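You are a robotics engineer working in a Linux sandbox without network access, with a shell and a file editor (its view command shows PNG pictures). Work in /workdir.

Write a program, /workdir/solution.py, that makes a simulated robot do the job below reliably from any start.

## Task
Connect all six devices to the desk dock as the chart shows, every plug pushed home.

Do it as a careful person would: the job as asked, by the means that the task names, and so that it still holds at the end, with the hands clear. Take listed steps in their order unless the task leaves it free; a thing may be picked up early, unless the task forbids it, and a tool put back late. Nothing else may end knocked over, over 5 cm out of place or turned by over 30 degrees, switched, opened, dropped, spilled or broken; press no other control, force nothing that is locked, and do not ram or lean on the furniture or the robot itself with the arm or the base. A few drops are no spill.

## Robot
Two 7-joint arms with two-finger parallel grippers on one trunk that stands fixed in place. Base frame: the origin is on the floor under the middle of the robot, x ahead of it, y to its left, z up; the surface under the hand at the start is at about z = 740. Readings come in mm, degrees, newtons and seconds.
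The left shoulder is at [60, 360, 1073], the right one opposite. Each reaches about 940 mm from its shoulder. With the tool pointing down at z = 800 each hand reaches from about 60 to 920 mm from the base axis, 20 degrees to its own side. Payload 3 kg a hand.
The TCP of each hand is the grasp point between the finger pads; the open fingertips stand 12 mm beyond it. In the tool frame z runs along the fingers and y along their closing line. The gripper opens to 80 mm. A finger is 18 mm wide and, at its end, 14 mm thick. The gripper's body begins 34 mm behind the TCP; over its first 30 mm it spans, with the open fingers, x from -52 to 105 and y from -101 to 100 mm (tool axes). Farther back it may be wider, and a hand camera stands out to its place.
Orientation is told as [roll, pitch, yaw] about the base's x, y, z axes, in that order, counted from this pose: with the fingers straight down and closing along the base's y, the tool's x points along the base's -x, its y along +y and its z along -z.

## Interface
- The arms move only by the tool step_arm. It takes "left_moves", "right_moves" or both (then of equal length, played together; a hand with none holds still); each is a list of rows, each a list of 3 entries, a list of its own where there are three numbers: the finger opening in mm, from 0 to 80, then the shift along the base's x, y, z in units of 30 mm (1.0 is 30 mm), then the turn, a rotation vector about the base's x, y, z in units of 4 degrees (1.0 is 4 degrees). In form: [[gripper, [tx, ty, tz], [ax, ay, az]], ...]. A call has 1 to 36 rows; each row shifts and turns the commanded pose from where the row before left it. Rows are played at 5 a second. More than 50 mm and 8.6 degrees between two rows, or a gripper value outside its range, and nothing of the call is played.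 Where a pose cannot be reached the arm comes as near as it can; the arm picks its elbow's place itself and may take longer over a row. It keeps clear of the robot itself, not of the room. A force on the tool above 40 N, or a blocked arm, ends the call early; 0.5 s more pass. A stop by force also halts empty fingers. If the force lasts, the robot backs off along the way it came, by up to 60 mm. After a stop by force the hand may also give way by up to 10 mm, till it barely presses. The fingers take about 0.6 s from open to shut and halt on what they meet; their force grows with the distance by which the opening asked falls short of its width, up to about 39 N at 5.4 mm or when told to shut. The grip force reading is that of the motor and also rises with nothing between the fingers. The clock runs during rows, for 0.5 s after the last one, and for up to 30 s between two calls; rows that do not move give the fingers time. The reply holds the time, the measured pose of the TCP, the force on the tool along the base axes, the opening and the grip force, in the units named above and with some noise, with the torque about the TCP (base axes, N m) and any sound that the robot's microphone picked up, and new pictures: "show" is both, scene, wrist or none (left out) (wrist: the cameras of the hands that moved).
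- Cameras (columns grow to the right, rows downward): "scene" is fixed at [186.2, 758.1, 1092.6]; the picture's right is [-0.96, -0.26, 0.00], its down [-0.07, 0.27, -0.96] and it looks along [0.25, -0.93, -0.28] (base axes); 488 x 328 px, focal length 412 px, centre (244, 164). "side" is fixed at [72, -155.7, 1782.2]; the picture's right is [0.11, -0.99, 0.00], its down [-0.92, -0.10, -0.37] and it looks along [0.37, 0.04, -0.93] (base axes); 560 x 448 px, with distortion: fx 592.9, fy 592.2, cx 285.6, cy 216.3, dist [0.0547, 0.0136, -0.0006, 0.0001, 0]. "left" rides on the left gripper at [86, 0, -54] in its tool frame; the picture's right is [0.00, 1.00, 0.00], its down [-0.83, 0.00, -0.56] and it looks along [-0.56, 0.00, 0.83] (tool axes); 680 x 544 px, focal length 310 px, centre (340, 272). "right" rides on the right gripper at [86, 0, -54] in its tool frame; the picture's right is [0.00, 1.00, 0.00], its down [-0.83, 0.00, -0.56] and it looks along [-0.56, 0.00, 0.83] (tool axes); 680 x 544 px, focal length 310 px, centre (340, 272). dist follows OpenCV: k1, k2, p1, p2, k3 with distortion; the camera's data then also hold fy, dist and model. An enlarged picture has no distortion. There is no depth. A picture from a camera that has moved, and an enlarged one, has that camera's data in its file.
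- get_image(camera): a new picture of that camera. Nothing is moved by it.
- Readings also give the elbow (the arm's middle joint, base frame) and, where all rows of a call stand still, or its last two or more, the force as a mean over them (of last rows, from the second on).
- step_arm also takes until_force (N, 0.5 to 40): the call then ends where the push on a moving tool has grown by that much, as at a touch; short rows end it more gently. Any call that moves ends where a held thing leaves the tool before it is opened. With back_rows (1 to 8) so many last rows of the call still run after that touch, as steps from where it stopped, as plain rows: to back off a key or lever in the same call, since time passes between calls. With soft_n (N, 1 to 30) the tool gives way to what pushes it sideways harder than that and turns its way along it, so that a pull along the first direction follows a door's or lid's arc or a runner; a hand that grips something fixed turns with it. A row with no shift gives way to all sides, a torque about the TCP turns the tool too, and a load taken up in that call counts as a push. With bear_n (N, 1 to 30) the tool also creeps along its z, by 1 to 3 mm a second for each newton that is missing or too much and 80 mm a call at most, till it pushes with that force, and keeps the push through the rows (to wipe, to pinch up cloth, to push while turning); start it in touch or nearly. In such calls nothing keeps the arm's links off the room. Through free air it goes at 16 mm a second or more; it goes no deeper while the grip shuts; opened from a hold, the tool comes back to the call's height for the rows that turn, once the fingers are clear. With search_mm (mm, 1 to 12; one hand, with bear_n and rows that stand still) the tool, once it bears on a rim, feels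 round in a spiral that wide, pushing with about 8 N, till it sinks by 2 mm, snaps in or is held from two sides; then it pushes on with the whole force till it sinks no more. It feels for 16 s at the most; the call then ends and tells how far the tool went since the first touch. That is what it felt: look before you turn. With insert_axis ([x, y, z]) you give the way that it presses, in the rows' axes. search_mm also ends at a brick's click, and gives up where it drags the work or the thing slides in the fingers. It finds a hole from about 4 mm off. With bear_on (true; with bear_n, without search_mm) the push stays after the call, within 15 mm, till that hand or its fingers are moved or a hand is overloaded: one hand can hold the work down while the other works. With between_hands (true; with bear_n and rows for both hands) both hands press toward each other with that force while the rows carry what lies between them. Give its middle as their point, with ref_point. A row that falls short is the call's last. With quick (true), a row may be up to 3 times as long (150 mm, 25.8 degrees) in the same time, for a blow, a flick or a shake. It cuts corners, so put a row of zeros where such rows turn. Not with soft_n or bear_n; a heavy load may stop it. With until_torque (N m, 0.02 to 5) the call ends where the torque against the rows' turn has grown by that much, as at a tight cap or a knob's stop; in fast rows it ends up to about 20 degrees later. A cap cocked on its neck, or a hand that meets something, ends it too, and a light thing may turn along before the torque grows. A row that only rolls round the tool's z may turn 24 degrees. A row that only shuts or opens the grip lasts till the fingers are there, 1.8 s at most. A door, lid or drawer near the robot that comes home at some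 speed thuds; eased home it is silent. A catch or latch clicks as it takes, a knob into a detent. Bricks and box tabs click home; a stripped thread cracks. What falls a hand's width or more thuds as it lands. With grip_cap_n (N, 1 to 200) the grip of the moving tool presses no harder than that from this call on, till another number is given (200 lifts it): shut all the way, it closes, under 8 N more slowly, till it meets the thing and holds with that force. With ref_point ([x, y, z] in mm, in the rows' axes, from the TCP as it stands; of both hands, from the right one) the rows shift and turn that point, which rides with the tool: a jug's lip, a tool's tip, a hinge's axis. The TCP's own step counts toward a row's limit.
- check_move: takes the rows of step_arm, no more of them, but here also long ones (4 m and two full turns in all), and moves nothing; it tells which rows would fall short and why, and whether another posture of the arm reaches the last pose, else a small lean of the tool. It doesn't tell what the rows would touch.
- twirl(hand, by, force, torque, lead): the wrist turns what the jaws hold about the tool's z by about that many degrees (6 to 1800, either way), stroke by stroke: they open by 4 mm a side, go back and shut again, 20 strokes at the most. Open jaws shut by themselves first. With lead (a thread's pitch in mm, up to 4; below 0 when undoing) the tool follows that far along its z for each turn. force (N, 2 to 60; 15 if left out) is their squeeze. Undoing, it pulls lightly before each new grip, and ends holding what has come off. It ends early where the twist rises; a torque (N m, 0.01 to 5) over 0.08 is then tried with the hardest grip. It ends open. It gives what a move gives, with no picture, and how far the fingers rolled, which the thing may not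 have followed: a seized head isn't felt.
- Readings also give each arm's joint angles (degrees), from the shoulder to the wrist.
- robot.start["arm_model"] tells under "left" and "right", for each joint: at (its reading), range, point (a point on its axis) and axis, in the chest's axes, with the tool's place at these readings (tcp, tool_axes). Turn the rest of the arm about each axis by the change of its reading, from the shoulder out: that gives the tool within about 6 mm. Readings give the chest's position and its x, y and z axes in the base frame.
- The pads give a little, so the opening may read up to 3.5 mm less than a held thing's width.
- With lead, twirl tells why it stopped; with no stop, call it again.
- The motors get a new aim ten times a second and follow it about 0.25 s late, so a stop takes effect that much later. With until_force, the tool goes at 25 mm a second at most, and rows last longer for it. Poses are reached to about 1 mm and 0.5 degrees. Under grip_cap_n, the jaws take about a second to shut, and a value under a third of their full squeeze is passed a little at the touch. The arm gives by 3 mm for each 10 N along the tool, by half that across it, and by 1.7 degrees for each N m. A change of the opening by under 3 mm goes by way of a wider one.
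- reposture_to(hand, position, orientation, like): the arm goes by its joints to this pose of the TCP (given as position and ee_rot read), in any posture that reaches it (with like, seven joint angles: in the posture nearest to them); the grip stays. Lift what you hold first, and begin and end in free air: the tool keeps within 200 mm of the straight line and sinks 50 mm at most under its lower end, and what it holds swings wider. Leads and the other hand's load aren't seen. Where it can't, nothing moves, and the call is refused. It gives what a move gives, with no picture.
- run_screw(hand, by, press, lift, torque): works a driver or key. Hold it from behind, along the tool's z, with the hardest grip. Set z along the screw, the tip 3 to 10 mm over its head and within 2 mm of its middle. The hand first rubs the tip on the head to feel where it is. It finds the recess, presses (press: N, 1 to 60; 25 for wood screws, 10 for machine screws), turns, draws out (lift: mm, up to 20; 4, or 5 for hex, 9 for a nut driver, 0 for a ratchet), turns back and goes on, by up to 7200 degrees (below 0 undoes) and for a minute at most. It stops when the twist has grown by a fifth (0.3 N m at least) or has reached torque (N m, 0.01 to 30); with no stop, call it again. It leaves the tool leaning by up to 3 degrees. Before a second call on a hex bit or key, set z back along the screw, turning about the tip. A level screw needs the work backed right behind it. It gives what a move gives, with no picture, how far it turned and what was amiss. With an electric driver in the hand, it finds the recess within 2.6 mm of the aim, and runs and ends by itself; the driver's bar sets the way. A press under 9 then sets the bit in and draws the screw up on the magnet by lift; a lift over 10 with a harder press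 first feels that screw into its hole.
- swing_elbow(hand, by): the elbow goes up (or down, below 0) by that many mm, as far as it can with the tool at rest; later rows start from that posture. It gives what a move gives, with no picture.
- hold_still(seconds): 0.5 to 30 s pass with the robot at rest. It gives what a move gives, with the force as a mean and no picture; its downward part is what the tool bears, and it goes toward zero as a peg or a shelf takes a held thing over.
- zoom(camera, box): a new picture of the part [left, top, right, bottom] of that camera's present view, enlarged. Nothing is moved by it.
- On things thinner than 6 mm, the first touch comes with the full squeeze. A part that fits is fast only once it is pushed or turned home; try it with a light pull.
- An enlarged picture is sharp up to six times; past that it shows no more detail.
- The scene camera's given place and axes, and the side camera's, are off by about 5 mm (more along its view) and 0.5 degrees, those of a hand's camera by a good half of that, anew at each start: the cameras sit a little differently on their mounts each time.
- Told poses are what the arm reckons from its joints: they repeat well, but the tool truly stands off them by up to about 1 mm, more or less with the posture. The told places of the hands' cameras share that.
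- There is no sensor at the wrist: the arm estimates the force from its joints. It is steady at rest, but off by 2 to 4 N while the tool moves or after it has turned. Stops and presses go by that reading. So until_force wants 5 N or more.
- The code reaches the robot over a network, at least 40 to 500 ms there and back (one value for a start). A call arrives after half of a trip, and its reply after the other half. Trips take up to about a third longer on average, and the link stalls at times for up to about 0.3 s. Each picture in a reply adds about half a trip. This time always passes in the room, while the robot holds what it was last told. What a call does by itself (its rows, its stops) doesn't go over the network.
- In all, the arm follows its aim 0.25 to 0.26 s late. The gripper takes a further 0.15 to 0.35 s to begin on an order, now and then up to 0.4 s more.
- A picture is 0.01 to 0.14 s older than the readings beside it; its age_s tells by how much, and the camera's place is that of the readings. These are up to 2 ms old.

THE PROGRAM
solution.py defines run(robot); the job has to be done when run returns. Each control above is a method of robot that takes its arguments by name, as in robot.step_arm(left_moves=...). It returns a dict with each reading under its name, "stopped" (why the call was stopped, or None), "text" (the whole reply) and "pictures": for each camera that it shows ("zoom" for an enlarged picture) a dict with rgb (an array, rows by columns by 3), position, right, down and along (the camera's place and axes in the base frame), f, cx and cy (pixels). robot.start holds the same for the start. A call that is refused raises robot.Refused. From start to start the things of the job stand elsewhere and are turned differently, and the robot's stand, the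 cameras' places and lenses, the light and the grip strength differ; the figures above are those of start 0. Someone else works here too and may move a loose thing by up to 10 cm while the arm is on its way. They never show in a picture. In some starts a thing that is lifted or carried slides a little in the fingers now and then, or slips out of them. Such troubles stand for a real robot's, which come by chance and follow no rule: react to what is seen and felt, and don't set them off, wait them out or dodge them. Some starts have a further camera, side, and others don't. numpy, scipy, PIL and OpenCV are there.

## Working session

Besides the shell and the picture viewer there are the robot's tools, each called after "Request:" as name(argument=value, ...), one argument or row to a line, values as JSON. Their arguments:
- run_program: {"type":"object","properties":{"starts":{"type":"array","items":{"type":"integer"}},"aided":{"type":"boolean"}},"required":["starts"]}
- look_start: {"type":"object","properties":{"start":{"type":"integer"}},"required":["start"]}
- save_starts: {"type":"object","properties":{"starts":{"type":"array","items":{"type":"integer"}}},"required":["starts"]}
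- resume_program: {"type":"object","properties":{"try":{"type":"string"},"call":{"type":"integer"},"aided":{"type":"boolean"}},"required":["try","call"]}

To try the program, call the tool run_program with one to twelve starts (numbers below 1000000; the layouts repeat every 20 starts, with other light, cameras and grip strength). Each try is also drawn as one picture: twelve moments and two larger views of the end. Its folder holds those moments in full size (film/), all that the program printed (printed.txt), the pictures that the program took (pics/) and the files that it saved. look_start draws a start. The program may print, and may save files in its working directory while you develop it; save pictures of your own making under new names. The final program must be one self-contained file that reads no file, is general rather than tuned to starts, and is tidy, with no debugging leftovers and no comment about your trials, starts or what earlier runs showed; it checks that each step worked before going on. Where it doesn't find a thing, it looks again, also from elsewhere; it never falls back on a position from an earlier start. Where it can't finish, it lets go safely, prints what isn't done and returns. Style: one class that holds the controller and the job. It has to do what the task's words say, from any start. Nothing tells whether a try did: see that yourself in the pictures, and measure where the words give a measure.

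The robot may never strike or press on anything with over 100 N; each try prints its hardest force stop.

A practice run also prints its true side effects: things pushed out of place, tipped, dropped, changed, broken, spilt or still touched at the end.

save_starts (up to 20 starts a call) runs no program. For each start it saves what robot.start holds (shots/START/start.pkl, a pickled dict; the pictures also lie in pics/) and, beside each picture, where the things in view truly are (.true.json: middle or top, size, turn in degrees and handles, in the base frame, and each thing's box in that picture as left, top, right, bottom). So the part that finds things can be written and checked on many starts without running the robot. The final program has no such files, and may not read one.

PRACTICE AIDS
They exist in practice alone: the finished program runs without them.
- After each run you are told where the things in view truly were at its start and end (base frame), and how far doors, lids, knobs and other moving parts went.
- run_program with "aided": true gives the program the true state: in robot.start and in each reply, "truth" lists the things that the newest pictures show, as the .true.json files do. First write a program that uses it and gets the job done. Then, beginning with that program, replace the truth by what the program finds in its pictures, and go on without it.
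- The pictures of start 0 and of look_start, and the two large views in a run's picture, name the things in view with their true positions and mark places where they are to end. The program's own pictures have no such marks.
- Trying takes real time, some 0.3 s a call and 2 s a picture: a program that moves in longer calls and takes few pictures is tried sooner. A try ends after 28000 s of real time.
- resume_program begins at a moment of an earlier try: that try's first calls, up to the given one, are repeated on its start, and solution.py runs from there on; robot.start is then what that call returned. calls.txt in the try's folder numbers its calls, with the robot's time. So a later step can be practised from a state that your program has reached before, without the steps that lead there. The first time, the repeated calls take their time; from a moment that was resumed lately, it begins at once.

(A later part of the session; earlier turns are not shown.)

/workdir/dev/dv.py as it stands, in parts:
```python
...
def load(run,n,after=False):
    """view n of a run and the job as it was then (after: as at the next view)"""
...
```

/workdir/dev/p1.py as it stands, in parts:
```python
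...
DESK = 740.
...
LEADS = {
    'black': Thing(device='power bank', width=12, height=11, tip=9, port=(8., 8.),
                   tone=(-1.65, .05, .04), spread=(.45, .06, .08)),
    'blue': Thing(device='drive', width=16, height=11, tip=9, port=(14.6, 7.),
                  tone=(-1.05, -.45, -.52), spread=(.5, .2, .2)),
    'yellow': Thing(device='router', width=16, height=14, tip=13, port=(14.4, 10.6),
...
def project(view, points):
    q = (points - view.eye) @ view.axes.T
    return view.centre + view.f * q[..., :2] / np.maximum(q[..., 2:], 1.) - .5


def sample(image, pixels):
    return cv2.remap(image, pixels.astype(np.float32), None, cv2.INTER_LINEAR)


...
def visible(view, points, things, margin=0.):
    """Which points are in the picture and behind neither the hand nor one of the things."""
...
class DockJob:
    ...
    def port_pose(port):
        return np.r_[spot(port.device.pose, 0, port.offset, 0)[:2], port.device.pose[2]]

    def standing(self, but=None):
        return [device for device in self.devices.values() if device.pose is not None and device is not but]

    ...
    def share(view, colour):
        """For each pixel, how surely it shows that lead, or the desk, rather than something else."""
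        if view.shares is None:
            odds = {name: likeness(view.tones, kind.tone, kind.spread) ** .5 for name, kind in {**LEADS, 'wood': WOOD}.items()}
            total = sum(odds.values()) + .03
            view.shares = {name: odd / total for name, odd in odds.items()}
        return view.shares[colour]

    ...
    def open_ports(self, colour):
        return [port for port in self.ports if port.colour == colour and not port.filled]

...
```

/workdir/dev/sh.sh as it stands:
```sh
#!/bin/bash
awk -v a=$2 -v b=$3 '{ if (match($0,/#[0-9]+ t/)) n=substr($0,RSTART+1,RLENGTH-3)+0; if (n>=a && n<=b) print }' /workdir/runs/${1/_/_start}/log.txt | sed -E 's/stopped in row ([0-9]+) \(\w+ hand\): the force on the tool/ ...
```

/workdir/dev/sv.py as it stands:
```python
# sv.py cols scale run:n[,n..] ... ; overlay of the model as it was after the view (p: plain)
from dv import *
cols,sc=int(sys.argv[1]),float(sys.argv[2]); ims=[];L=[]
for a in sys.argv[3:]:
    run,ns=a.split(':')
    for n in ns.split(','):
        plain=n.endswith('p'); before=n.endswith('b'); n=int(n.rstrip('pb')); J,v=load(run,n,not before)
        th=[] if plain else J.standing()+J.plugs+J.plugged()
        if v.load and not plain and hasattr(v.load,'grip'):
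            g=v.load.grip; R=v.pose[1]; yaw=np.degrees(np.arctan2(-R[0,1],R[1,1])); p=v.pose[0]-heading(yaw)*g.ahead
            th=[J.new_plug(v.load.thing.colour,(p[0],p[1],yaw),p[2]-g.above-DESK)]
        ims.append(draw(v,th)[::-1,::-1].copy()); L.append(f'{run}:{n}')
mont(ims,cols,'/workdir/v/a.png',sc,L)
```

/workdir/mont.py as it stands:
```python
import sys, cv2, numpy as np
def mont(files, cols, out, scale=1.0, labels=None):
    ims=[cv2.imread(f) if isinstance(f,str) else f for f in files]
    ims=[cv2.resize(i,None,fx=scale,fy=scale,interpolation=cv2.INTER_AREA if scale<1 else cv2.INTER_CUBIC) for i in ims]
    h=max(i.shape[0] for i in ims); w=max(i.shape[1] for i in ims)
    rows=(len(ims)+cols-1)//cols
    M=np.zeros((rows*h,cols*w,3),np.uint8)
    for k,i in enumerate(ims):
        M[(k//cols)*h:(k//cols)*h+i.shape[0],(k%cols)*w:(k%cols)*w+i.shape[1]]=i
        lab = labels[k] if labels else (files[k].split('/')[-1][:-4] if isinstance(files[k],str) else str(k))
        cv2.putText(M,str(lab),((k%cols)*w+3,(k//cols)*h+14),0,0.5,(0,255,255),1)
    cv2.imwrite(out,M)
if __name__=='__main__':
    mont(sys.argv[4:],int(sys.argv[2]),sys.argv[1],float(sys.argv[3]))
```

```bash
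cd /workdir; bash dev/sh.sh 020_61 172 192 170 | grep -v "cand"; echo ...; bash dev/sh.sh 020_61 236 254 170 | grep -v "cand\|^travel"; cd dev; python sv.py 3 .8 020_61:33,35,36p,37,44,45p
```

```text
#172 t357.8 l n2 p[493.9, 35.8, 771.3] r[-0.1, -13.9, 0.2] F[1.8, -1.2, 0.2] w11.5  
VIEW 34 #173 cpu 45
port black dock -0.2 0.8 0.99
#174 t360.6 l n6 p[519.0, 34.6, 777.1] r[0.2, -14.3, -0.2] F[0.1, -2.2, -1.2] w11.5  
#175 t361.9 l n2 p[520.2, 35.7, 778.3] r[0.1, -13.8, -0.2] F[0.7, -3.4, -1.0] w11.5  
#176 t363.2 l n2 p[519.7, 35.3, 777.9] r[0.1, -13.8, 0.3] F[0.4, -1.8, 0.6] w11.5  
#177 t366.0 l n9 p[533.6, 35.4, 777.6] r[0.0, -14.0, 0.0] F[-14.0, 3.2, 0.8] w11.5  ['heard: snap']
INSERT black dock snap True short [-0.1 -0.1  0.1] [-14.0, 3.2, 0.8] False snap
#178 t368.3 l n2 p[533.6, 35.5, 777.6] r[0.0, -14.0, 0.1] F[-0.9, -1.0, -1.8] w16.6  
#179 t370.1 l n4 p[528.5, 35.6, 811.3] r[-0.1, -14.3, 0.0] F[1.0, -1.3, -2.3] w16.6  
NEXT blue dock blu-11 blu139 yel-2 yel149
travel left [[504.0, 36.0, 811.0], [486.0, 37.0, 812.0], [511.0, 37.0, 812.0]] lean 14 lack -0.2 ends [11.4 18.9]
#180 t372.9 l n6 p[511.7, 36.8, 812.5] r[0.2, -13.8, 6.3] F[0.0, -0.1, -1.4] w43.7  
VIEW 35 #181 cpu 45
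sighted blue [528.1  39.1   6.5] -> [526.4  40.2   8. ] 0.57
pick blue namespace(lean=14, ahead=-20, above=np.float64(9.920845775708967), width=16, opening=30, crossed=np.False_)
travel left [[487.0, 37.0, 812.0], [482.0, 37.0, 777.0], [507.0, 37.0, 777.0]] lean 14 lack -1.5 ends [17.9 11.1]
#182 t377.2 l n6 p[506.7, 37.8, 777.5] r[-0.1, -14.0, 8.2] F[-0.8, -1.0, -1.0] w29.7  
#183 t378.6 l n2 p[506.7, 37.4, 770.0] r[-0.1, -14.1, 8.2] F[0.7, -1.5, -1.1] w29.7  
#184 t380.7 l n6 p[506.7, 36.8, 754.7] r[-0.1, -14.1, 7.7] F[0.5, 0.7, 0.5] w29.7  
#185 t382.4 l n2 p[506.5, 36.7, 754.7] r[-0.1, -14.0, 7.7] F[0.7, 0.7, 0.4] w15.2  
gripped -0.8 ahead -20.0 high -0.7 [0.7, 0.7, 0.4]
draped 0
#186 t384.5 l n5 p[504.6, 37.2, 791.7] r[0.0, -13.5, 7.5] F[-4.6, -0.8, -7.3] w15.2  
travel left [[498.0, -3.0, 795.0]] lean 14 lack -0.9 ends [ 4.9 17. ]
#187 t386.0 l n3 p[499.2, 0.2, 796.6] r[0.1, -14.4, 0.5] F[-4.2, 7.3, -3.9] w15.2  
#188 t387.3 l n2 p[497.9, -5.0, 772.6] r[-0.3, -14.3, 0.0] F[-4.7, 5.7, -0.7] w15.2  
VIEW 36 #189 cpu 47
port blue dock 2.6 -2.6 0.52
TROUBLE the blue port of the dock is not where it was
lay down blue (np.float64(-88.81176583688658), array([429.5,   7. ,   0. ]))
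travel left [[498.0, -5.0, 815.0], [409.0, 7.0, 815.0], [409.0, 7.0, 790.0]] lean 14 lack -3.2 ends [15.2 25.7]
#190 t391.8 l n11 p[410.7, 5.7, 789.5] r[0.1, -14.1, -0.2] F[-1.2, 1.0, -0.4] w15.2  ['heard: pop']
#191 t393.1 l n2 p[409.6, 7.6, 768.8] r[0.2, -14.1, -0.2] F[0.4, 2.1, -0.6] w15.2  
#192 t395.5 l n7 p[409.9, 6.3, 755.7] r[0.1, -13.6, 0.3] F[0.4, -0.9, 0.2] w15.2  
...
#236 t477.3 l n4 p[517.9, 313.9, 805.8] r[0.4, -36.1, -0.2] F[0.9, -1.2, -0.6] w21.4  
NEXT blue dock blu51 blu139
#237 t481.3 l n13 p[412.3, 8.3, 811.9] r[-0.3, -14.2, -0.8] F[0.3, -1.2, -0.7] w44.4  
VIEW 44 #238 cpu 55
sighted blue [429.6   7.6  -1. ] -> [431.1   3.1  -2.5] 0.81
pick blue namespace(lean=14, ahead=-20, above=np.float64(9.920845775708967), width=16, opening=30, crossed=np.True_)
#239 t484.9 l n2 p[410.6, 4.0, 776.6] r[0.0, -13.7, -2.4] F[0.7, -0.8, -1.3] w30.4  
#240 t486.2 l n2 p[410.7, 3.6, 770.1] r[0.1, -14.2, -2.4] F[0.2, -0.4, 0.4] w30.4  
#241 t487.6 l n2 p[411.6, 4.2, 769.1] r[0.0, -14.2, -2.9] F[0.9, -0.5, 0.0] w30.4  
#242 t489.5 l n6 p[412.1, 3.8, 764.1] r[-0.1, -13.7, -2.3] F[-0.4, -0.7, 2.5] w30.4 STOP5 
#243 t491.4 l n2 p[410.9, 3.9, 764.9] r[-0.1, -13.7, -2.3] F[-0.1, -0.1, 1.3] w30.1  
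#244 t492.7 l n2 p[411.0, 3.9, 764.9] r[-0.1, -13.7, -2.3] F[-0.4, -0.1, 1.7] w30.1  
#245 t494.4 l n4 p[402.6, 4.7, 797.9] r[-0.1, -13.7, -2.3] F[-0.7, -0.3, -0.1] w30.1  
TROUBLE the fingers did not close on the blue plug alone
NEXT blue dock blu111 blu139
#246 t496.5 l n2 p[414.1, 3.8, 812.7] r[0.1, -14.2, -2.9] F[0.0, -0.4, 0.0] w44.2  
VIEW 45 #247 cpu 57
sighted blue [431.1   3.1  -2.5] -> [430.3   2.2  -3. ] 0.81
pick blue namespace(lean=14, ahead=-20, above=np.float64(9.920845775708967), width=16, opening=30, crossed=np.True_)
#248 t499.7 l n2 p[409.9, 3.2, 777.4] r[0.0, -13.8, -2.8] F[-0.1, 0.2, -0.1] w30.1  
#249 t501.1 l n2 p[410.0, 3.0, 768.8] r[0.0, -13.8, -2.8] F[-0.4, -0.6, 0.0] w30.1  
#250 t503.1 l n6 p[411.2, 3.5, 763.0] r[-0.1, -14.4, -2.9] F[-1.2, 0.0, 2.9] w30.1 STOP5 
#251 t504.6 l n2 p[410.3, 3.3, 763.0] r[0.0, -14.4, -3.0] F[0.5, 0.3, 2.4] w30.4  
#252 t505.8 l n2 p[410.2, 3.3, 763.1] r[0.0, -14.4, -3.0] F[0.4, 0.4, 2.1] w30.4  
#253 t507.5 l n4 p[402.0, 3.1, 796.4] r[0.0, -14.4, -3.0] F[0.9, 0.8, -0.1] w30.1  
TROUBLE the fingers did not close on the blue plug alone
NEXT blue drive blu171 blu139
#254 t510.7 l n8 p[476.9, 261.4, 833.0] r[-0.3, -36.1, 21.4] F[-0.4, -1.4, 1.1] w44.2  
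VIEW 46 #255 cpu 59
sighted blue [498.8 268.9  21.5] -> [497.6 271.4  22.5] 0.89
pick blue namespace(lean=36, ahead=-24, above=np.float64(11.098271203131628), width=16, opening=30, crossed=np.False_)
```

View /workdir/v/a.png

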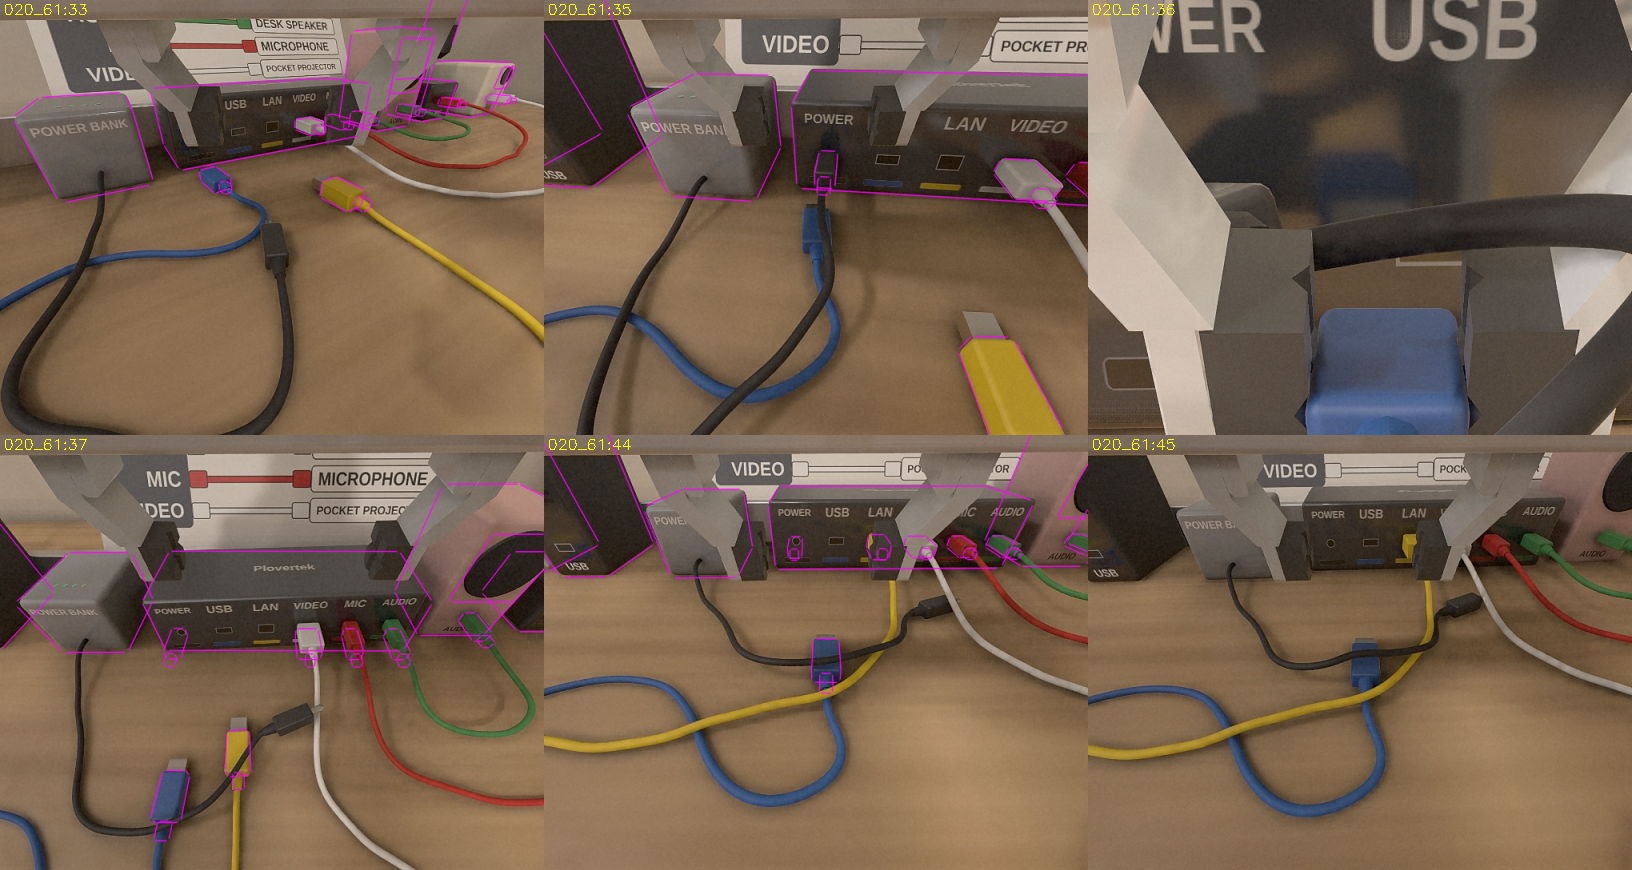

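```bash
cd /workdir; grep -n "^plugs\|NEXT\|cand blue" runs/020_start61/log.txt | head -20 | cut -c1-330; echo; bash dev/sh.sh 020_69 176 200 150 | grep -v "cand\|^travel"; echo ...; bash dev/sh.sh 020_69 250 300 150 | grep  "INSERT\|inspect\|^port\|NEXT\|VIEW"; grep "inspect blue" runs/020_start69/log.txt; cd dev; python sv.py 3 .8 020_69:36,37p,38,43,44p,45
```

```text
22:  cand blue [525.  37.   6.]0.83 [497. 269.   7.]0.84 [522.  38.   8.]0.63 [499. 269.   6.]0.69 [494. 268.   6.]0.63
27:plugs black[426.  35.  -6.]0.45 blue[497. 269.   7.]0.84 blue[525.  37.   6.]0.83 yellow[432. 336.   2.]0.68 yellow[455. -35.   0.]0.60 white[ 483. -443.   10.]0.67 white[423. -78.   8.]0.49 red[ 463. -391.  -14.]0.78 red[ 525. -171.  -18.]0.66 green[ 488. -200.    8.]0.80 green[ 500. -291.   10.]0.79
138:NEXT red dock bla39 blu14 blu165 yel23 yel174 whi-1 whi147 red-11 red141 gre4 gre132
166:NEXT green dock bla39 blu14 blu165 yel23 yel174 whi-1 whi147 red-9 gre-18 gre132
194:NEXT green speaker bla39 blu14 blu165 yel23 yel174 whi-1 whi147 red-9 gre-18
223:NEXT red microphone bla39 blu14 blu165 yel23 yel174 whi-1 whi147 red-9
251:NEXT white dock bla39 blu14 blu165 yel23 yel174 whi-1 whi147
256:  cand blue [525.  41.   9.]0.87 [525.  41.  10.]0.87 [525.  41.  10.]0.86 [517.  60.  89.]0.42
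279:NEXT white projector bla6 blu14 blu165 yel23 yel174 whi-3
307:NEXT black dock bla6 blu14 blu165 yel23 yel174
316:  cand blue [526.  38.   6.]0.86 [498. 269.   8.]0.84 [524.  38.   7.]0.80 [490. 268.  18.]0.47 [527.  38.   6.]0.85
322:  cand blue [528.  39.   6.]0.88 [526.  39.   6.]0.85 [530.  39.   6.]0.87 [507.  57.  88.]0.37 [521.  18. -84.]0.41
347:NEXT blue dock blu-11 blu139 yel-2 yel149
351:  cand blue [526.  40.   8.]0.56 [526.  40.   8.]0.57 [500.  45.  12.]0.24
376:NEXT yellow dock blu51 blu139 yel-2 yel149
402:  cand blue [430.   7.  -2.]0.69 [430.   8.  -1.]0.69 [439.   7.  -2.]0.39
424:NEXT yellow router blu51 blu139 yel-1
428:  cand blue [499. 269.  22.]0.89 [497. 270.  25.]0.88 [501. 267.  12.]0.82 [497. 272.  38.]0.78 [499. 269.  22.]0.90
452:NEXT blue dock blu51 blu139
456:  cand blue [431.   3.  -2.]0.81 [431.   3.  -2.]0.80

#176 t340.6 l n5 p[402.4, -10.4, 795.5] r[0.2, -13.8, -14.9] F[-0.2, 0.4, -1.0] w15.3  
#177 t342.5 l n5 p[498.9, 0.7, 795.7] r[0.1, -14.2, -0.1] F[-0.9, 1.9, -1.0] w15.3  
#178 t343.7 l n2 p[497.6, 1.2, 770.3] r[0.0, -13.8, -0.1] F[-0.4, 0.9, -0.9] w15.3  
VIEW 35 #179 cpu 44
port blue dock -0.2 0.0 1.0
#180 t346.2 l n6 p[523.3, 0.3, 777.7] r[0.1, -14.2, -0.2] F[-2.4, 1.4, 0.0] w15.3  
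#181 t348.8 l n9 p[537.0, 0.1, 777.8] r[0.1, -13.4, 0.1] F[-16.6, 3.7, 2.6] w15.3  ['heard: snap']
INSERT blue dock snap True short [ 0.2  0.4 -0.2] [-16.6, 3.7, 2.6] False snap
#182 t351.0 l n2 p[536.9, 0.2, 777.9] r[0.1, -13.4, 0.1] F[0.1, 0.6, -0.6] w21.4  
#183 t352.7 l n4 p[534.7, 0.2, 811.4] r[-0.2, -14.1, 0.2] F[2.0, -1.7, -0.9] w21.4  
NEXT black dock bla-17 blu-10 yel-1 yel149 red74
#184 t354.6 l n4 p[421.8, 36.7, 812.9] r[0.0, -13.6, -10.6] F[1.4, 0.1, -0.2] w44.2  
VIEW 36 #185 cpu 44
sighted black [439.7  33.3 -10.5] -> [438.8  31.1 -19. ] 0.49
pick black namespace(lean=14, ahead=-20, above=np.float64(9.920845775708967), width=12, opening=26, crossed=np.False_)
#186 t358.0 l n3 p[420.2, 37.8, 777.6] r[0.0, -14.3, -18.8] F[1.8, -0.8, -0.4] w26.2  
#187 t359.2 l n2 p[419.7, 37.1, 769.2] r[0.3, -14.0, -18.8] F[1.3, 0.2, 1.0] w26.2  
#188 t361.1 l n6 p[420.2, 37.4, 755.3] r[-0.5, -13.9, -19.1] F[-0.7, -2.2, -2.4] w26.5  
#189 t367.1 l n2 p[420.2, 37.4, 755.3] r[-0.5, -13.9, -19.2] F[-0.9, -1.2, -0.6] w13.9  
gripped 1.9 ahead -19.7 high -0.1 [-0.9, -1.2, -0.6]
#190 t368.7 l n2 p[420.2, 37.4, 755.3] r[-0.5, -13.9, -19.1] F[-0.7, -1.0, -1.0] w25.8  
#191 t369.9 l n2 p[419.7, 38.0, 759.5] r[0.2, -14.0, -19.3] F[1.1, -1.3, -3.1] w25.8  
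#192 t371.5 l n2 p[419.8, 37.9, 760.3] r[0.2, -14.0, -19.3] F[0.5, -1.4, -0.5] w11.6  
gripped -0.4 ahead -20.3 high 4.1 [0.5, -1.4, -0.5]
draped 41
#193 t373.9 l n7 p[392.0, 47.9, 764.7] r[0.3, -14.4, -19.2] F[6.8, -2.0, 3.2] w11.9  
#194 t375.8 l n5 p[391.4, 47.8, 799.8] r[0.3, -14.3, -19.2] F[6.3, -2.8, 0.2] w11.9  
#195 t377.9 l n6 p[494.5, 38.6, 800.1] r[-0.1, -13.3, 0.0] F[-3.8, 1.9, 2.9] w11.6  
#196 t379.0 l n2 p[498.8, 38.6, 775.5] r[0.0, -14.4, 0.1] F[0.4, 2.5, 2.7] w11.6  
VIEW 37 #197 cpu 46
port black dock -5.5 5.1 0.81
TROUBLE the black port of the dock is not where it was
lay down black (np.float64(-150.0), array([488.9,  38.6,   0. ]))
#198 t381.4 l n3 p[468.9, 38.2, 794.4] r[0.1, -13.8, 0.1] F[1.4, 1.2, 1.0] w11.6  
#199 t382.5 l n2 p[468.1, 38.9, 773.3] r[-0.1, -14.4, 0.1] F[-1.1, 1.2, 1.2] w11.6  
#200 t384.8 l n7 p[469.8, 38.4, 762.0] r[0.1, -13.9, -0.3] F[1.8, 0.2, 5.5] w11.6  
...
VIEW 46 #253 cpu 56
port yellow router 0.6 0.2 1.0
INSERT yellow router snap True short [ 0.8 -0.6  0.3] [-21.1, -2.9, -2.2] False snap
NEXT black dock bla41 red74
VIEW 47 #260 cpu 56
VIEW 48 #262 cpu 59
VIEW 49 #271 cpu 60
port black dock 0.0 -0.2 1.0
INSERT black dock snap False short [-1.7  0.   0.5] [-11.3, -0.3, -0.7] False None
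INSERT black dock snap True short [-4.8  0.1  0.6] [-9.9, 1.2, -0.2] False snap
NEXT red microphone red74
VIEW 50 #281 cpu 60
VIEW 51 #289 cpu 62
port red microphone -0.9 0.3 1.0
INSERT red microphone snap True short [-0.8 -0.2 -0.5] [-10.7, 1.7, 0.6] False snap
VIEW 52 #295 cpu 63
inspect white projector 0.0 0.6 0 0.6
VIEW 53 #297 cpu 63
inspect red microphone 0.7 -1.5 -1 0.39
VIEW 54 #299 cpu 63
inspect green speaker 0.0 -0.1 0 0.75
VIEW 55 #301 cpu 63
inspect green dock 0.5 -0.7 -4 0.56
inspect blue dock -3.1 -0.3 -4 0.79
inspect blue drive 0.5 -0.4 0 0.78
```

View /workdir/v/a.png

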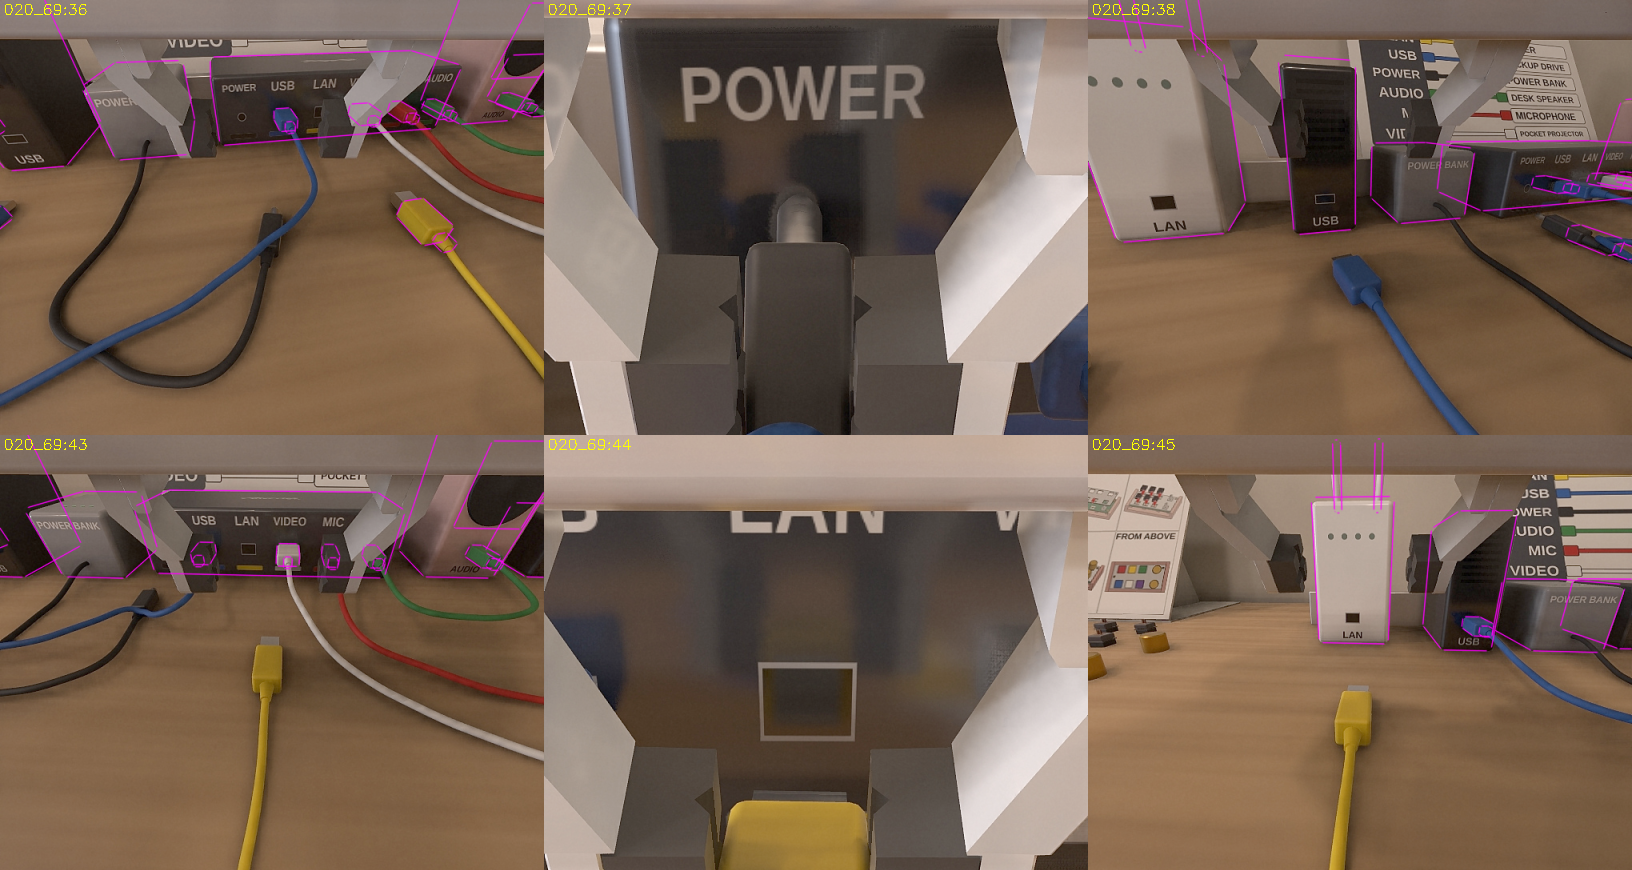

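```bash
cd /workdir; bash dev/sh.sh 020_66 12 20 200 | grep -v "cand"; grep "pushed\|push plans" runs/020_start66/log.txt | cut -c1-90 | head -30; echo; grep -E "#(13[6-9]|14[0-5]) " runs/020_start66/log.txt | cut -c1-330; grep -E "#(8[6-9]|9[0-1]|100|101) " runs/020_start77/log.txt | cut -c1-330
```

```text
#12 t38.6 l n8 p[470.5, -6.8, 877.5] r[0.1, -5.9, -0.1] F[-1.2, 2.4, -0.5] w80.0  
VIEW 6 #13 cpu 22
confirm dock [550.   -7.8   3.3] -> [549.4  -7.8   3.6] 0.77
push plans dock 558.0 [[0.0, 0.0], [558.0, 14.0], [558.0, 32.0], [558.0, 43.0]]
travel left [[517.0, -8.0, 793.0]] lean 14 lack -2.3 ends [30.  14.3]
#14 t41.3 l n4 p[516.5, -7.9, 793.1] r[0.1, -13.9, -0.2] F[-0.7, 4.5, -2.5] w62.0  
#15 t44.4 l n34 p[537.1, -8.3, 795.3] r[0.3, -13.7, 0.5] F[-0.4, -1.6, 2.6] w62.0 STOP11 passed its limit at 40 N (the readings are from after the stop); the commanded pose is now the measured one ['s
#16 t45.8 l n25 p[537.8, -8.2, 795.0] r[0.6, -13.4, 0.9] F[0.1, -0.8, -1.4] w62.0 STOP3 passed its limit at 40 N (the readings are from after the stop); the commanded pose is now the measured one ['st
pushed dock short 8.6 [0.1, -0.8, -1.4] True
#17 t47.4 l n3 p[513.0, -8.7, 795.5] r[0.5, -13.5, 0.9] F[1.6, 0.0, -1.8] w62.0  
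travel left [[471.0, -8.0, 877.0]] lean 6 lack -8.2 ends [20.2 30. ]
#18 t49.2 l n4 p[470.4, -7.0, 877.1] r[-0.1, -5.9, -0.1] F[0.6, 0.0, -1.0] w80.0  
VIEW 7 #19 cpu 22
confirm dock [549.4  -7.8   0. ] -> [550.8  -7.    2.5] 0.75
travel left [[678.0, 333.0, 947.0]] lean 6 lack -18.0 ends [30. 30.]
#20 t53.1 l n10 p[677.9, 331.6, 947.8] r[-0.1, -5.8, -0.1] F[-1.9, 0.3, -1.7] w80.0  
VIEW 8 #21 cpu 22
confirm router [696.9 332.7  19.4] -> [696.3 332.3  19.4] 0.71
carry namespace(lean=12, ahead=np.float64(37.5), above=np.float64(111.0)) [540.4 376.2   0. ]
travel left [[469.0, 371.0, 850.0], [469.0, 371.0, 814.0]] lean 22 lack -0.3 ends [30. 30.]
push plans dock 558.0 [[0.0, 0.0], [558.0, 14.0], [558.0, 32.0], [558.0, 43.0]]
pushed dock short 8.6 [0.1, -0.8, -1.4] True
push plans router 548.4 [[0.0, 0.0], [548.0, 43.0]]
pushed router short -4.6 [-4.3, 1.5, -0.5] False
push plans power bank 547.4 [[0.0, 0.0], [526.0, 14.0], [543.0, 32.0], [547.0, 43.0]]
pushed power bank short 5.9 [-2.9, -1.8, -1.9] False
push plans drive 534.4 [[0.0, 0.0], [534.0, 43.0]]
pushed drive short -3.8 [-5.0, -0.2, 0.5] False
push plans projector 539.4 [[0.0, 0.0], [539.0, 14.0], [539.0, 32.0], [539.0, 43.0]]
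pushed projector short -5.4 [-2.8, -0.8, -1.0] False
push plans microphone 559.4 [[0.0, 0.0], [548.0, 32.0], [558.0, 43.0]]
pushed microphone short 1.6 [-4.4, -0.5, -0.5] False
push plans speaker 553.4 [[0.0, 0.0], [553.0, 43.0]]
pushed speaker short -3.2 [-2.4, 0.3, 0.6] True
push plans speaker 553.4 [[0.0, 0.0], [553.0, 43.0]]
pushed speaker short -4.6 [-2.9, 0.9, -2.6] False
push plans speaker 553.4 [[0.0, 0.0], [553.0, 43.0]]
pushed speaker short -4.8 [-3.4, 0.3, 0.2] False
push plans speaker 553.4 [[0.0, 0.0], [553.0, 43.0]]
pushed speaker short -5.1 [-3.7, -0.6, -1.0] False
push plans speaker 553.4 [[0.0, 0.0], [553.0, 43.0]]
pushed speaker short -4.6 [-0.9, -1.9, 0.4] False
push plans speaker 553.4 [[0.0, 0.0], [553.0, 43.0]]
pushed speaker short -5.0 [-1.7, 0.3, -0.9] False
push plans speaker 553.4 [[0.0, 0.0], [553.0, 43.0]]
pushed speaker short -5.1 [-0.3, -0.1, -0.9] False

    #136 t284.5 r n4 p[528.8, -101.7, 811.0] r[0.3, -13.8, -0.5] F[-0.9, 0.5, -0.5] w16.6 el[127, -113, 1276] q[-90, -42, 128, 131, 66, 23, -13]  
    #137 t287.2 r n5 p[420.4, -210.3, 817.5] r[0.1, -36.2, -14.0] F[1.2, -0.2, -0.5] w43.6 el[5, -83, 1238] q[-64, -51, 121, 149, 133, 8, -48]  
VIEW 31 #138 cpu 33
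    #139 t292.1 r n7 p[429.4, -212.5, 813.3] r[-0.1, -14.7, -44.7] F[-1.8, -1.5, 1.8] w43.6 el[223, -213, 1315] q[-132, -28, 164, 126, 164, -25, -87]  
VIEW 32 #140 cpu 35
    #141 t295.9 r n4 p[430.0, -213.4, 795.5] r[0.4, -15.1, -53.2] F[-1.7, -1.6, 2.0] w25.6 el[232, -201, 1300] q[-131, -32, 163, 124, 165, -25, -79]  ['right hand out of reach, approached as far as the arm can: row 2 (row 2: joint 3, 5 at its end (1 is at the shoulder); short by 7.0 mm and 4.0 degrees']
    #142 t297.2 r n3 p[430.2, -214.9, 782.2] r[0.9, -15.9, -59.3] F[-2.2, -1.8, 2.3] w25.6 el[238, -191, 1289] q[-131, -34, 163, 123, 165, -25, -72]  ['right hand out of reach, approached as far as the arm can: row 2 (row 2: joint 3, 5 at its end (1 is at the shoulder); short by 6.0 mm and 3.0 degrees']
    #143 t298.4 r n2 p[430.2, -214.3, 781.3] r[1.4, -15.9, -59.9] F[-2.2, -1.5, 1.6] w25.6 el[237, -190, 1289] q[-130, -34, 162, 123, 165, -24, -71]  ['right hand out of reach, approached as far as the arm can: row 1 (row 1: joint 3, 5 at its end (1 is at the shoulder); short by 5.0 mm and 3.0 degrees']
    #144 t300.6 r n9 p[452.8, -152.3, 793.3] r[0.7, -17.0, -39.6] F[-1.7, -1.5, 0.6] w43.6 el[228, -174, 1283] q[-127, -36, 165, 116, 162, -26, -84]  ['right hand out of reach, approached as far as the arm can: row 4 (row 4: joint 3, 5 at its end (1 is at the shoulder); short by 25.0 mm and 7.0 degree']
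    #145 t302.9 r n7 p[428.1, -108.3, 806.2] r[0.2, -16.8, -14.1] F[-0.4, -0.5, 0.2] w43.6 el[199, -174, 1302] q[-122, -31, 165, 120, 162, -22, -103]  ['right hand out of reach, approached as far as the arm can: row 5 (row 5: joint 3, 5 at its end (1 is at the shoulder); short by 13.0 mm and 7.0 degree']
    #86 t176.7 r n6 p[433.6, -259.3, 755.7] r[0.6, -15.3, -61.7] F[-0.4, 1.4, 1.2] w25.6 el[260, -203, 1278] q[-136, -37, 163, 124, 165, -20, -74]  
    #87 t178.5 r n2 p[433.6, -259.3, 755.7] r[0.6, -15.3, -61.7] F[-0.6, 0.9, 1.5] w11.6 el[260, -203, 1278] q[-136, -37, 163, 124, 165, -20, -74]  
    #88 t180.6 r n5 p[433.6, -258.3, 795.6] r[0.2, -15.2, -61.5] F[-0.8, -0.4, 1.8] w11.6 el[245, -221, 1303] q[-137, -31, 163, 126, 164, -25, -76]  
    #89 t183.5 r n10 p[432.3, -257.5, 792.6] r[-1.3, -14.6, -13.6] F[-0.1, 1.9, 2.2] w11.6 el[230, -243, 1326] q[-139, -25, 164, 134, 161, -12, -121]  ['right hand out of reach, approached as far as the arm can: row 8 (row 8: joint 3, 5 at its end (1 is at the shoulder); short by 2.0 mm and 7.0 degrees']
    #90 t184.6 r n3 p[431.6, -257.5, 791.4] r[-1.3, -15.1, -10.3] F[0.5, 1.1, 1.2] w11.6 el[228, -243, 1327] q[-139, -25, 164, 135, 161, -11, -124]  ['right hand out of reach, approached as far as the arm can: row 1 (row 1: joint 3, 5 at its end (1 is at the shoulder); short by 1.0 mm and 4.0 degrees']
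    #91 t185.7 r n3 p[431.7, -258.5, 791.3] r[-1.3, -15.1, -7.8] F[0.9, 1.3, 0.8] w11.6 el[229, -247, 1329] q[-140, -24, 165, 135, 161, -10, -127]  ['right hand out of reach, approached as far as the arm can: row 1 (row 1: joint 3, 5 at its end (1 is at the shoulder); short by 2.0 mm and 3.0 degrees']
    #100 t199.8 r n5 p[441.6, -215.8, 800.0] r[-2.3, -16.3, 1.3] F[0.6, 1.7, 0.9] w43.6 el[221, -231, 1327] q[-135, -25, 164, 132, 163, -12, -133]  ['right hand out of reach, approached as far as the arm can: row 2 (row 2: joint 3, 5 at its end (1 is at the shoulder); short by 31.0 mm and 3.0 degree']
    #101 t201.7 r n5 p[451.7, -172.7, 804.1] r[-2.7, -16.9, 1.4] F[-0.1, -0.3, -0.1] w43.6 el[218, -209, 1316] q[-130, -28, 164, 126, 163, -16, -129]  ['right hand out of reach, approached as far as the arm can: row 2 (row 2: joint 3, 5 at its end (1 is at the shoulder); short by 24.0 mm and 2.0 degree']
```

```bash
cd /workdir; grep -h "passed its limit" runs/0{19,20}_*/log.txt | sed -E 's/ el\[[^]]*\]//; s/ q\[[^]]*\]//' | cut -c1-260 | head -24; cat dev/kin.py | head -40
```

```text
    #15 t43.8 l n33 p[638.2, -104.8, 795.2] r[-0.2, -14.1, -0.1] F[-1.6, 0.4, 1.2] w61.9 stopped in row 14 (left hand): the force on the tool passed its limit at 40 N (the readings are from after the stop); the commanded pose is now the measured one ['stopped 
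    #24 t67.3 l n25 p[572.2, 226.8, 787.2] r[-0.3, -42.9, 0.2] F[0.9, 0.3, -0.4] w25.8 stopped in row 22 (left hand): the force on the tool passed its limit at 40 N (the readings are from after the stop); the commanded pose is now the measured one ['stopped in
    #15 t45.7 l n30 p[535.6, -52.6, 795.6] r[-0.1, -14.1, 0.1] F[-0.3, 0.3, -0.7] w62.0 stopped in row 7 (left hand): the force on the tool passed its limit at 40 N (the readings are from after the stop); the commanded pose is now the measured one ['stopped in
    #72 t150.0 r n16 p[593.1, -309.9, 785.6] r[0.4, -43.4, -0.3] F[-0.5, -1.7, 1.1] w29.8 stopped in row 14 (right hand): the force on the tool passed its limit at 40 N (the readings are from after the stop); the commanded pose is now the measured one ['stoppe
    #47 t110.5 r n19 p[528.2, -453.0, 785.9] r[-0.4, -14.2, 0.1] F[0.1, -0.8, -0.7] w32.2 stopped in row 15 (right hand): the force on the tool passed its limit at 40 N (the readings are from after the stop); the commanded pose is now the measured one ['stoppe
    #48 t112.4 r n7 p[533.7, -452.4, 786.6] r[-0.4, -14.2, 0.1] F[1.0, 0.3, 0.9] w32.2 stopped in row 5 (right hand): the force on the tool passed its limit at 40 N (the readings are from after the stop); the commanded pose is now the measured one ['stopped in
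    #200 t409.6 l n33 p[534.6, -69.3, 794.6] r[0.6, -13.7, 0.5] F[-2.0, 0.5, -0.5] w62.1 stopped in row 10 (left hand): the force on the tool passed its limit at 40 N (the readings are from after the stop); the commanded pose is now the measured one ['stopped 
    #201 t411.8 l n25 p[541.3, -71.1, 795.7] r[0.5, -13.3, 0.5] F[-0.6, 0.0, 0.7] w62.1 stopped in row 6 (left hand): the force on the tool passed its limit at 40 N (the readings are from after the stop); the commanded pose is now the measured one ['stopped in
    #15 t44.4 l n34 p[537.1, -8.3, 795.3] r[0.3, -13.7, 0.5] F[-0.4, -1.6, 2.6] w62.0 stopped in row 11 (left hand): the force on the tool passed its limit at 40 N (the readings are from after the stop); the commanded pose is now the measured one ['stopped in 
    #16 t45.8 l n25 p[537.8, -8.2, 795.0] r[0.6, -13.4, 0.9] F[0.1, -0.8, -1.4] w62.0 stopped in row 3 (left hand): the force on the tool passed its limit at 40 N (the readings are from after the stop); the commanded pose is now the measured one ['stopped in r
    #16 t44.0 l n26 p[540.9, -6.3, 796.5] r[-0.3, -13.9, -1.1] F[-0.2, 0.5, -0.9] w62.1 stopped in row 7 (left hand): the force on the tool passed its limit at 40 N (the readings are from after the stop); the commanded pose is now the measured one ['stopped in
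    #15 t45.3 l n31 p[544.8, -11.3, 795.4] r[-0.2, -14.0, 0.1] F[-1.1, -0.4, 0.1] w62.0 stopped in row 9 (left hand): the force on the tool passed its limit at 40 N (the readings are from after the stop); the commanded pose is now the measured one ['stopped in
    #44 t103.5 r n17 p[531.7, -393.0, 786.1] r[0.0, -14.1, -0.2] F[-3.4, 0.0, 2.6] w31.6 stopped in row 15 (right hand): the force on the tool passed its limit at 40 N (the readings are from after the stop); the commanded pose is now the measured one ['stopped
    #45 t105.1 r n5 p[535.6, -392.9, 785.6] r[0.0, -14.1, -0.1] F[-1.0, 1.4, -0.4] w31.6 stopped in row 4 (right hand): the force on the tool passed its limit at 40 N (the readings are from after the stop); the commanded pose is now the measured one ['stopped 
    #224 t428.2 l n25 p[540.0, -56.9, 796.2] r[0.3, -13.7, 0.9] F[-0.8, 1.1, 0.1] w62.2 stopped in row 5 (left hand): the force on the tool passed its limit at 40 N (the readings are from after the stop); the commanded pose is now the measured one ['stopped in
    #15 t44.5 l n31 p[543.3, -51.0, 794.7] r[-0.1, -13.7, 0.0] F[-1.2, -1.4, 0.8] w62.0 stopped in row 12 (left hand): the force on the tool passed its limit at 40 N (the readings are from after the stop); the commanded pose is now the measured one ['stopped i
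    #57 t125.4 r n9 p[551.0, -348.4, 784.0] r[0.2, -42.9, -0.1] F[0.6, 0.6, -0.5] w26.0 stopped in row 7 (right hand): the force on the tool passed its limit at 40 N (the readings are from after the stop); the commanded pose is now the measured one ['stopped i
    #61 t130.3 r n23 p[525.3, -399.4, 784.7] r[0.4, -43.0, -0.6] F[-0.6, -0.8, -0.2] w26.3 stopped in row 11 (right hand): the force on the tool passed its limit at 40 N (the readings are from after the stop); the commanded pose is now the measured one ['stopp
    #62 t132.0 r n14 p[531.2, -400.5, 784.8] r[0.4, -43.0, -0.6] F[0.8, 0.0, -0.9] w26.3 stopped in row 5 (right hand): the force on the tool passed its limit at 40 N (the readings are from after the stop); the commanded pose is now the measured one ['stopped 
    #63 t134.6 r n12 p[548.8, -400.3, 785.8] r[0.4, -43.0, -0.6] F[0.8, -0.7, 0.3] w26.3 stopped in row 9 (right hand): the force on the tool passed its limit at 40 N (the readings are from after the stop); the commanded pose is now the measured one ['stopped 
import numpy as np, pickle
from scipy.spatial.transform import Rotation as Rot
from scipy.optimize import least_squares
R0=np.diag([-1.,1,-1])
def rpy(r,p,y): return Rot.from_euler('xyz',[r,p,y],degrees=True).as_matrix()@R0
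st=pickle.load(open('/workdir/shots/0/start.pkl','rb'))
def fk(h,q,full=False):
    m=st['arm_model'][h]; R=np.eye(3); t=np.zeros(3); pts=[]
    for a,p,d in zip(m['axis'],m['point'],np.array(q)-m['at']):
        p=np.array(p); pts.append(R@p+t+[0,0,1073]); Ri=Rot.from_rotvec(np.array(a)/np.linalg.norm(a)*d,degrees=True).as_matrix()
        t=t+R@(p-Ri@p); R=R@Ri
    out=R@m['tcp']+t+[0,0,1073], R@np.array(m['tool_axes']).T
    return out+(pts,) if full else out
def ik(h,P,R,q0,w=0.01):
    rg=np.array(st['arm_model'][h]['range'])
    def f(q):
        p,r=fk(h,q); return np.r_[p-P,Rot.from_matrix(r@R.T).as_rotvec(degrees=True)*3,(q-q0)*w]
    s=least_squares(f,np.clip(q0,rg[:,0]+1,rg[:,1]-1),bounds=(rg[:,0],rg[:,1]))
    return s.x,np.linalg.norm(s.fun[:6])
if __name__=='__main__':
    np.set_printoptions(suppress=True,precision=0)
    print(fk('left',[-83.7,-54.3,122.7,157.3,149.5,34.3,-88.5])[0])
    for x in (360,400,450,500,550,650):
        for y in (400,300,150,0,-100):
            o=[]
            for th in (-15,-30):
                q,e=ik('left',np.array([x,y,756.]),rpy(0,th,0),np.array([(360-y)/10,25,0,150,0,-20,0.]))
                o.append(f'{q} e{e:.0f}')
            print(x,y,*o)
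```

```bash
cd /workdir/dev; nproc; cat > lm.py <<'E'
from dv import *
from multiprocessing import Pool
cv2.setNumThreads(1)
X,Y=np.mgrid[0:-300:-1.5,-120:240:1.5]
def one(R):
    run=os.path.basename(R).replace('_start','_'); out={}
    N=len(glob.glob(R+'/v*.pkl'))
    for n in range(8,N):
        J,v=load(run,n)
        if v.load or v.f>400 or J.rail is None: continue
        for p in J.ports:
            if not p.filled: continue
            both=not J.open_ports(p.colour) and p.colour!='black'
            key=(p.colour,p.device is J.dock,both)
            pose=J.port_pose(p); s=p.side*(1 if p.device is J.dock else -1)
            G=np.stack([pose[0]+X,pose[1]+s*Y,DESK+np.interp(-X,[0,40,70,120],[28,27,20,3])],-1)
            w=visible(v,G,J.standing())*(100/np.linalg.norm(G-v.eye,axis=-1))**2*(np.linalg.norm(G-v.eye,axis=-1)<330)
            sh=sample(J.share(v,p.colour),project(v,G))
            if key not in out: out[key]=[np.zeros(X.shape),np.zeros(X.shape)]
            b=w>out[key][1]; out[key][0][b]=sh[b]; out[key][1][b]=w[b]
    return {k:a[0] for k,a in out.items()}
if __name__=='__main__':
    res=Pool(8).map(one,sorted(glob.glob('/workdir/runs/019_*')+glob.glob('/workdir/runs/020_*')))
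    pickle.dump(res,open('/workdir/v/lm.pkl','wb'))
    ims=[];L=[]
    for dock,both in ((1,0),(1,1),(0,1)):
        for c in LEADS:
            A=[r[c,dock,both] for r in res if (c,dock,both) in r]
            m=np.clip(np.sum([a>.6 for a in A],0)*70,0,255).astype(np.uint8) if A else np.zeros(X.shape,np.uint8)
            im=cv2.cvtColor(m,cv2.COLOR_GRAY2BGR)
            for x in range(0,300,50): im[int(x/1.5),::4]=(0,0,255)
            for y in range(-100,240,50): im[::4,int((y+120)/1.5)]=(0,255,0) if y==0 else (0,0,255)
            ims.append(im); L.append(f'{c} {"dock" if dock else "dev"} {both} n{len(A)}')
    mont(ims,6,'/workdir/v/a.png',1.1,L)
E
time python lm.py
```

```text
2
real	3m57.177s
user	7m42.131s
sys	0m3.390s
```

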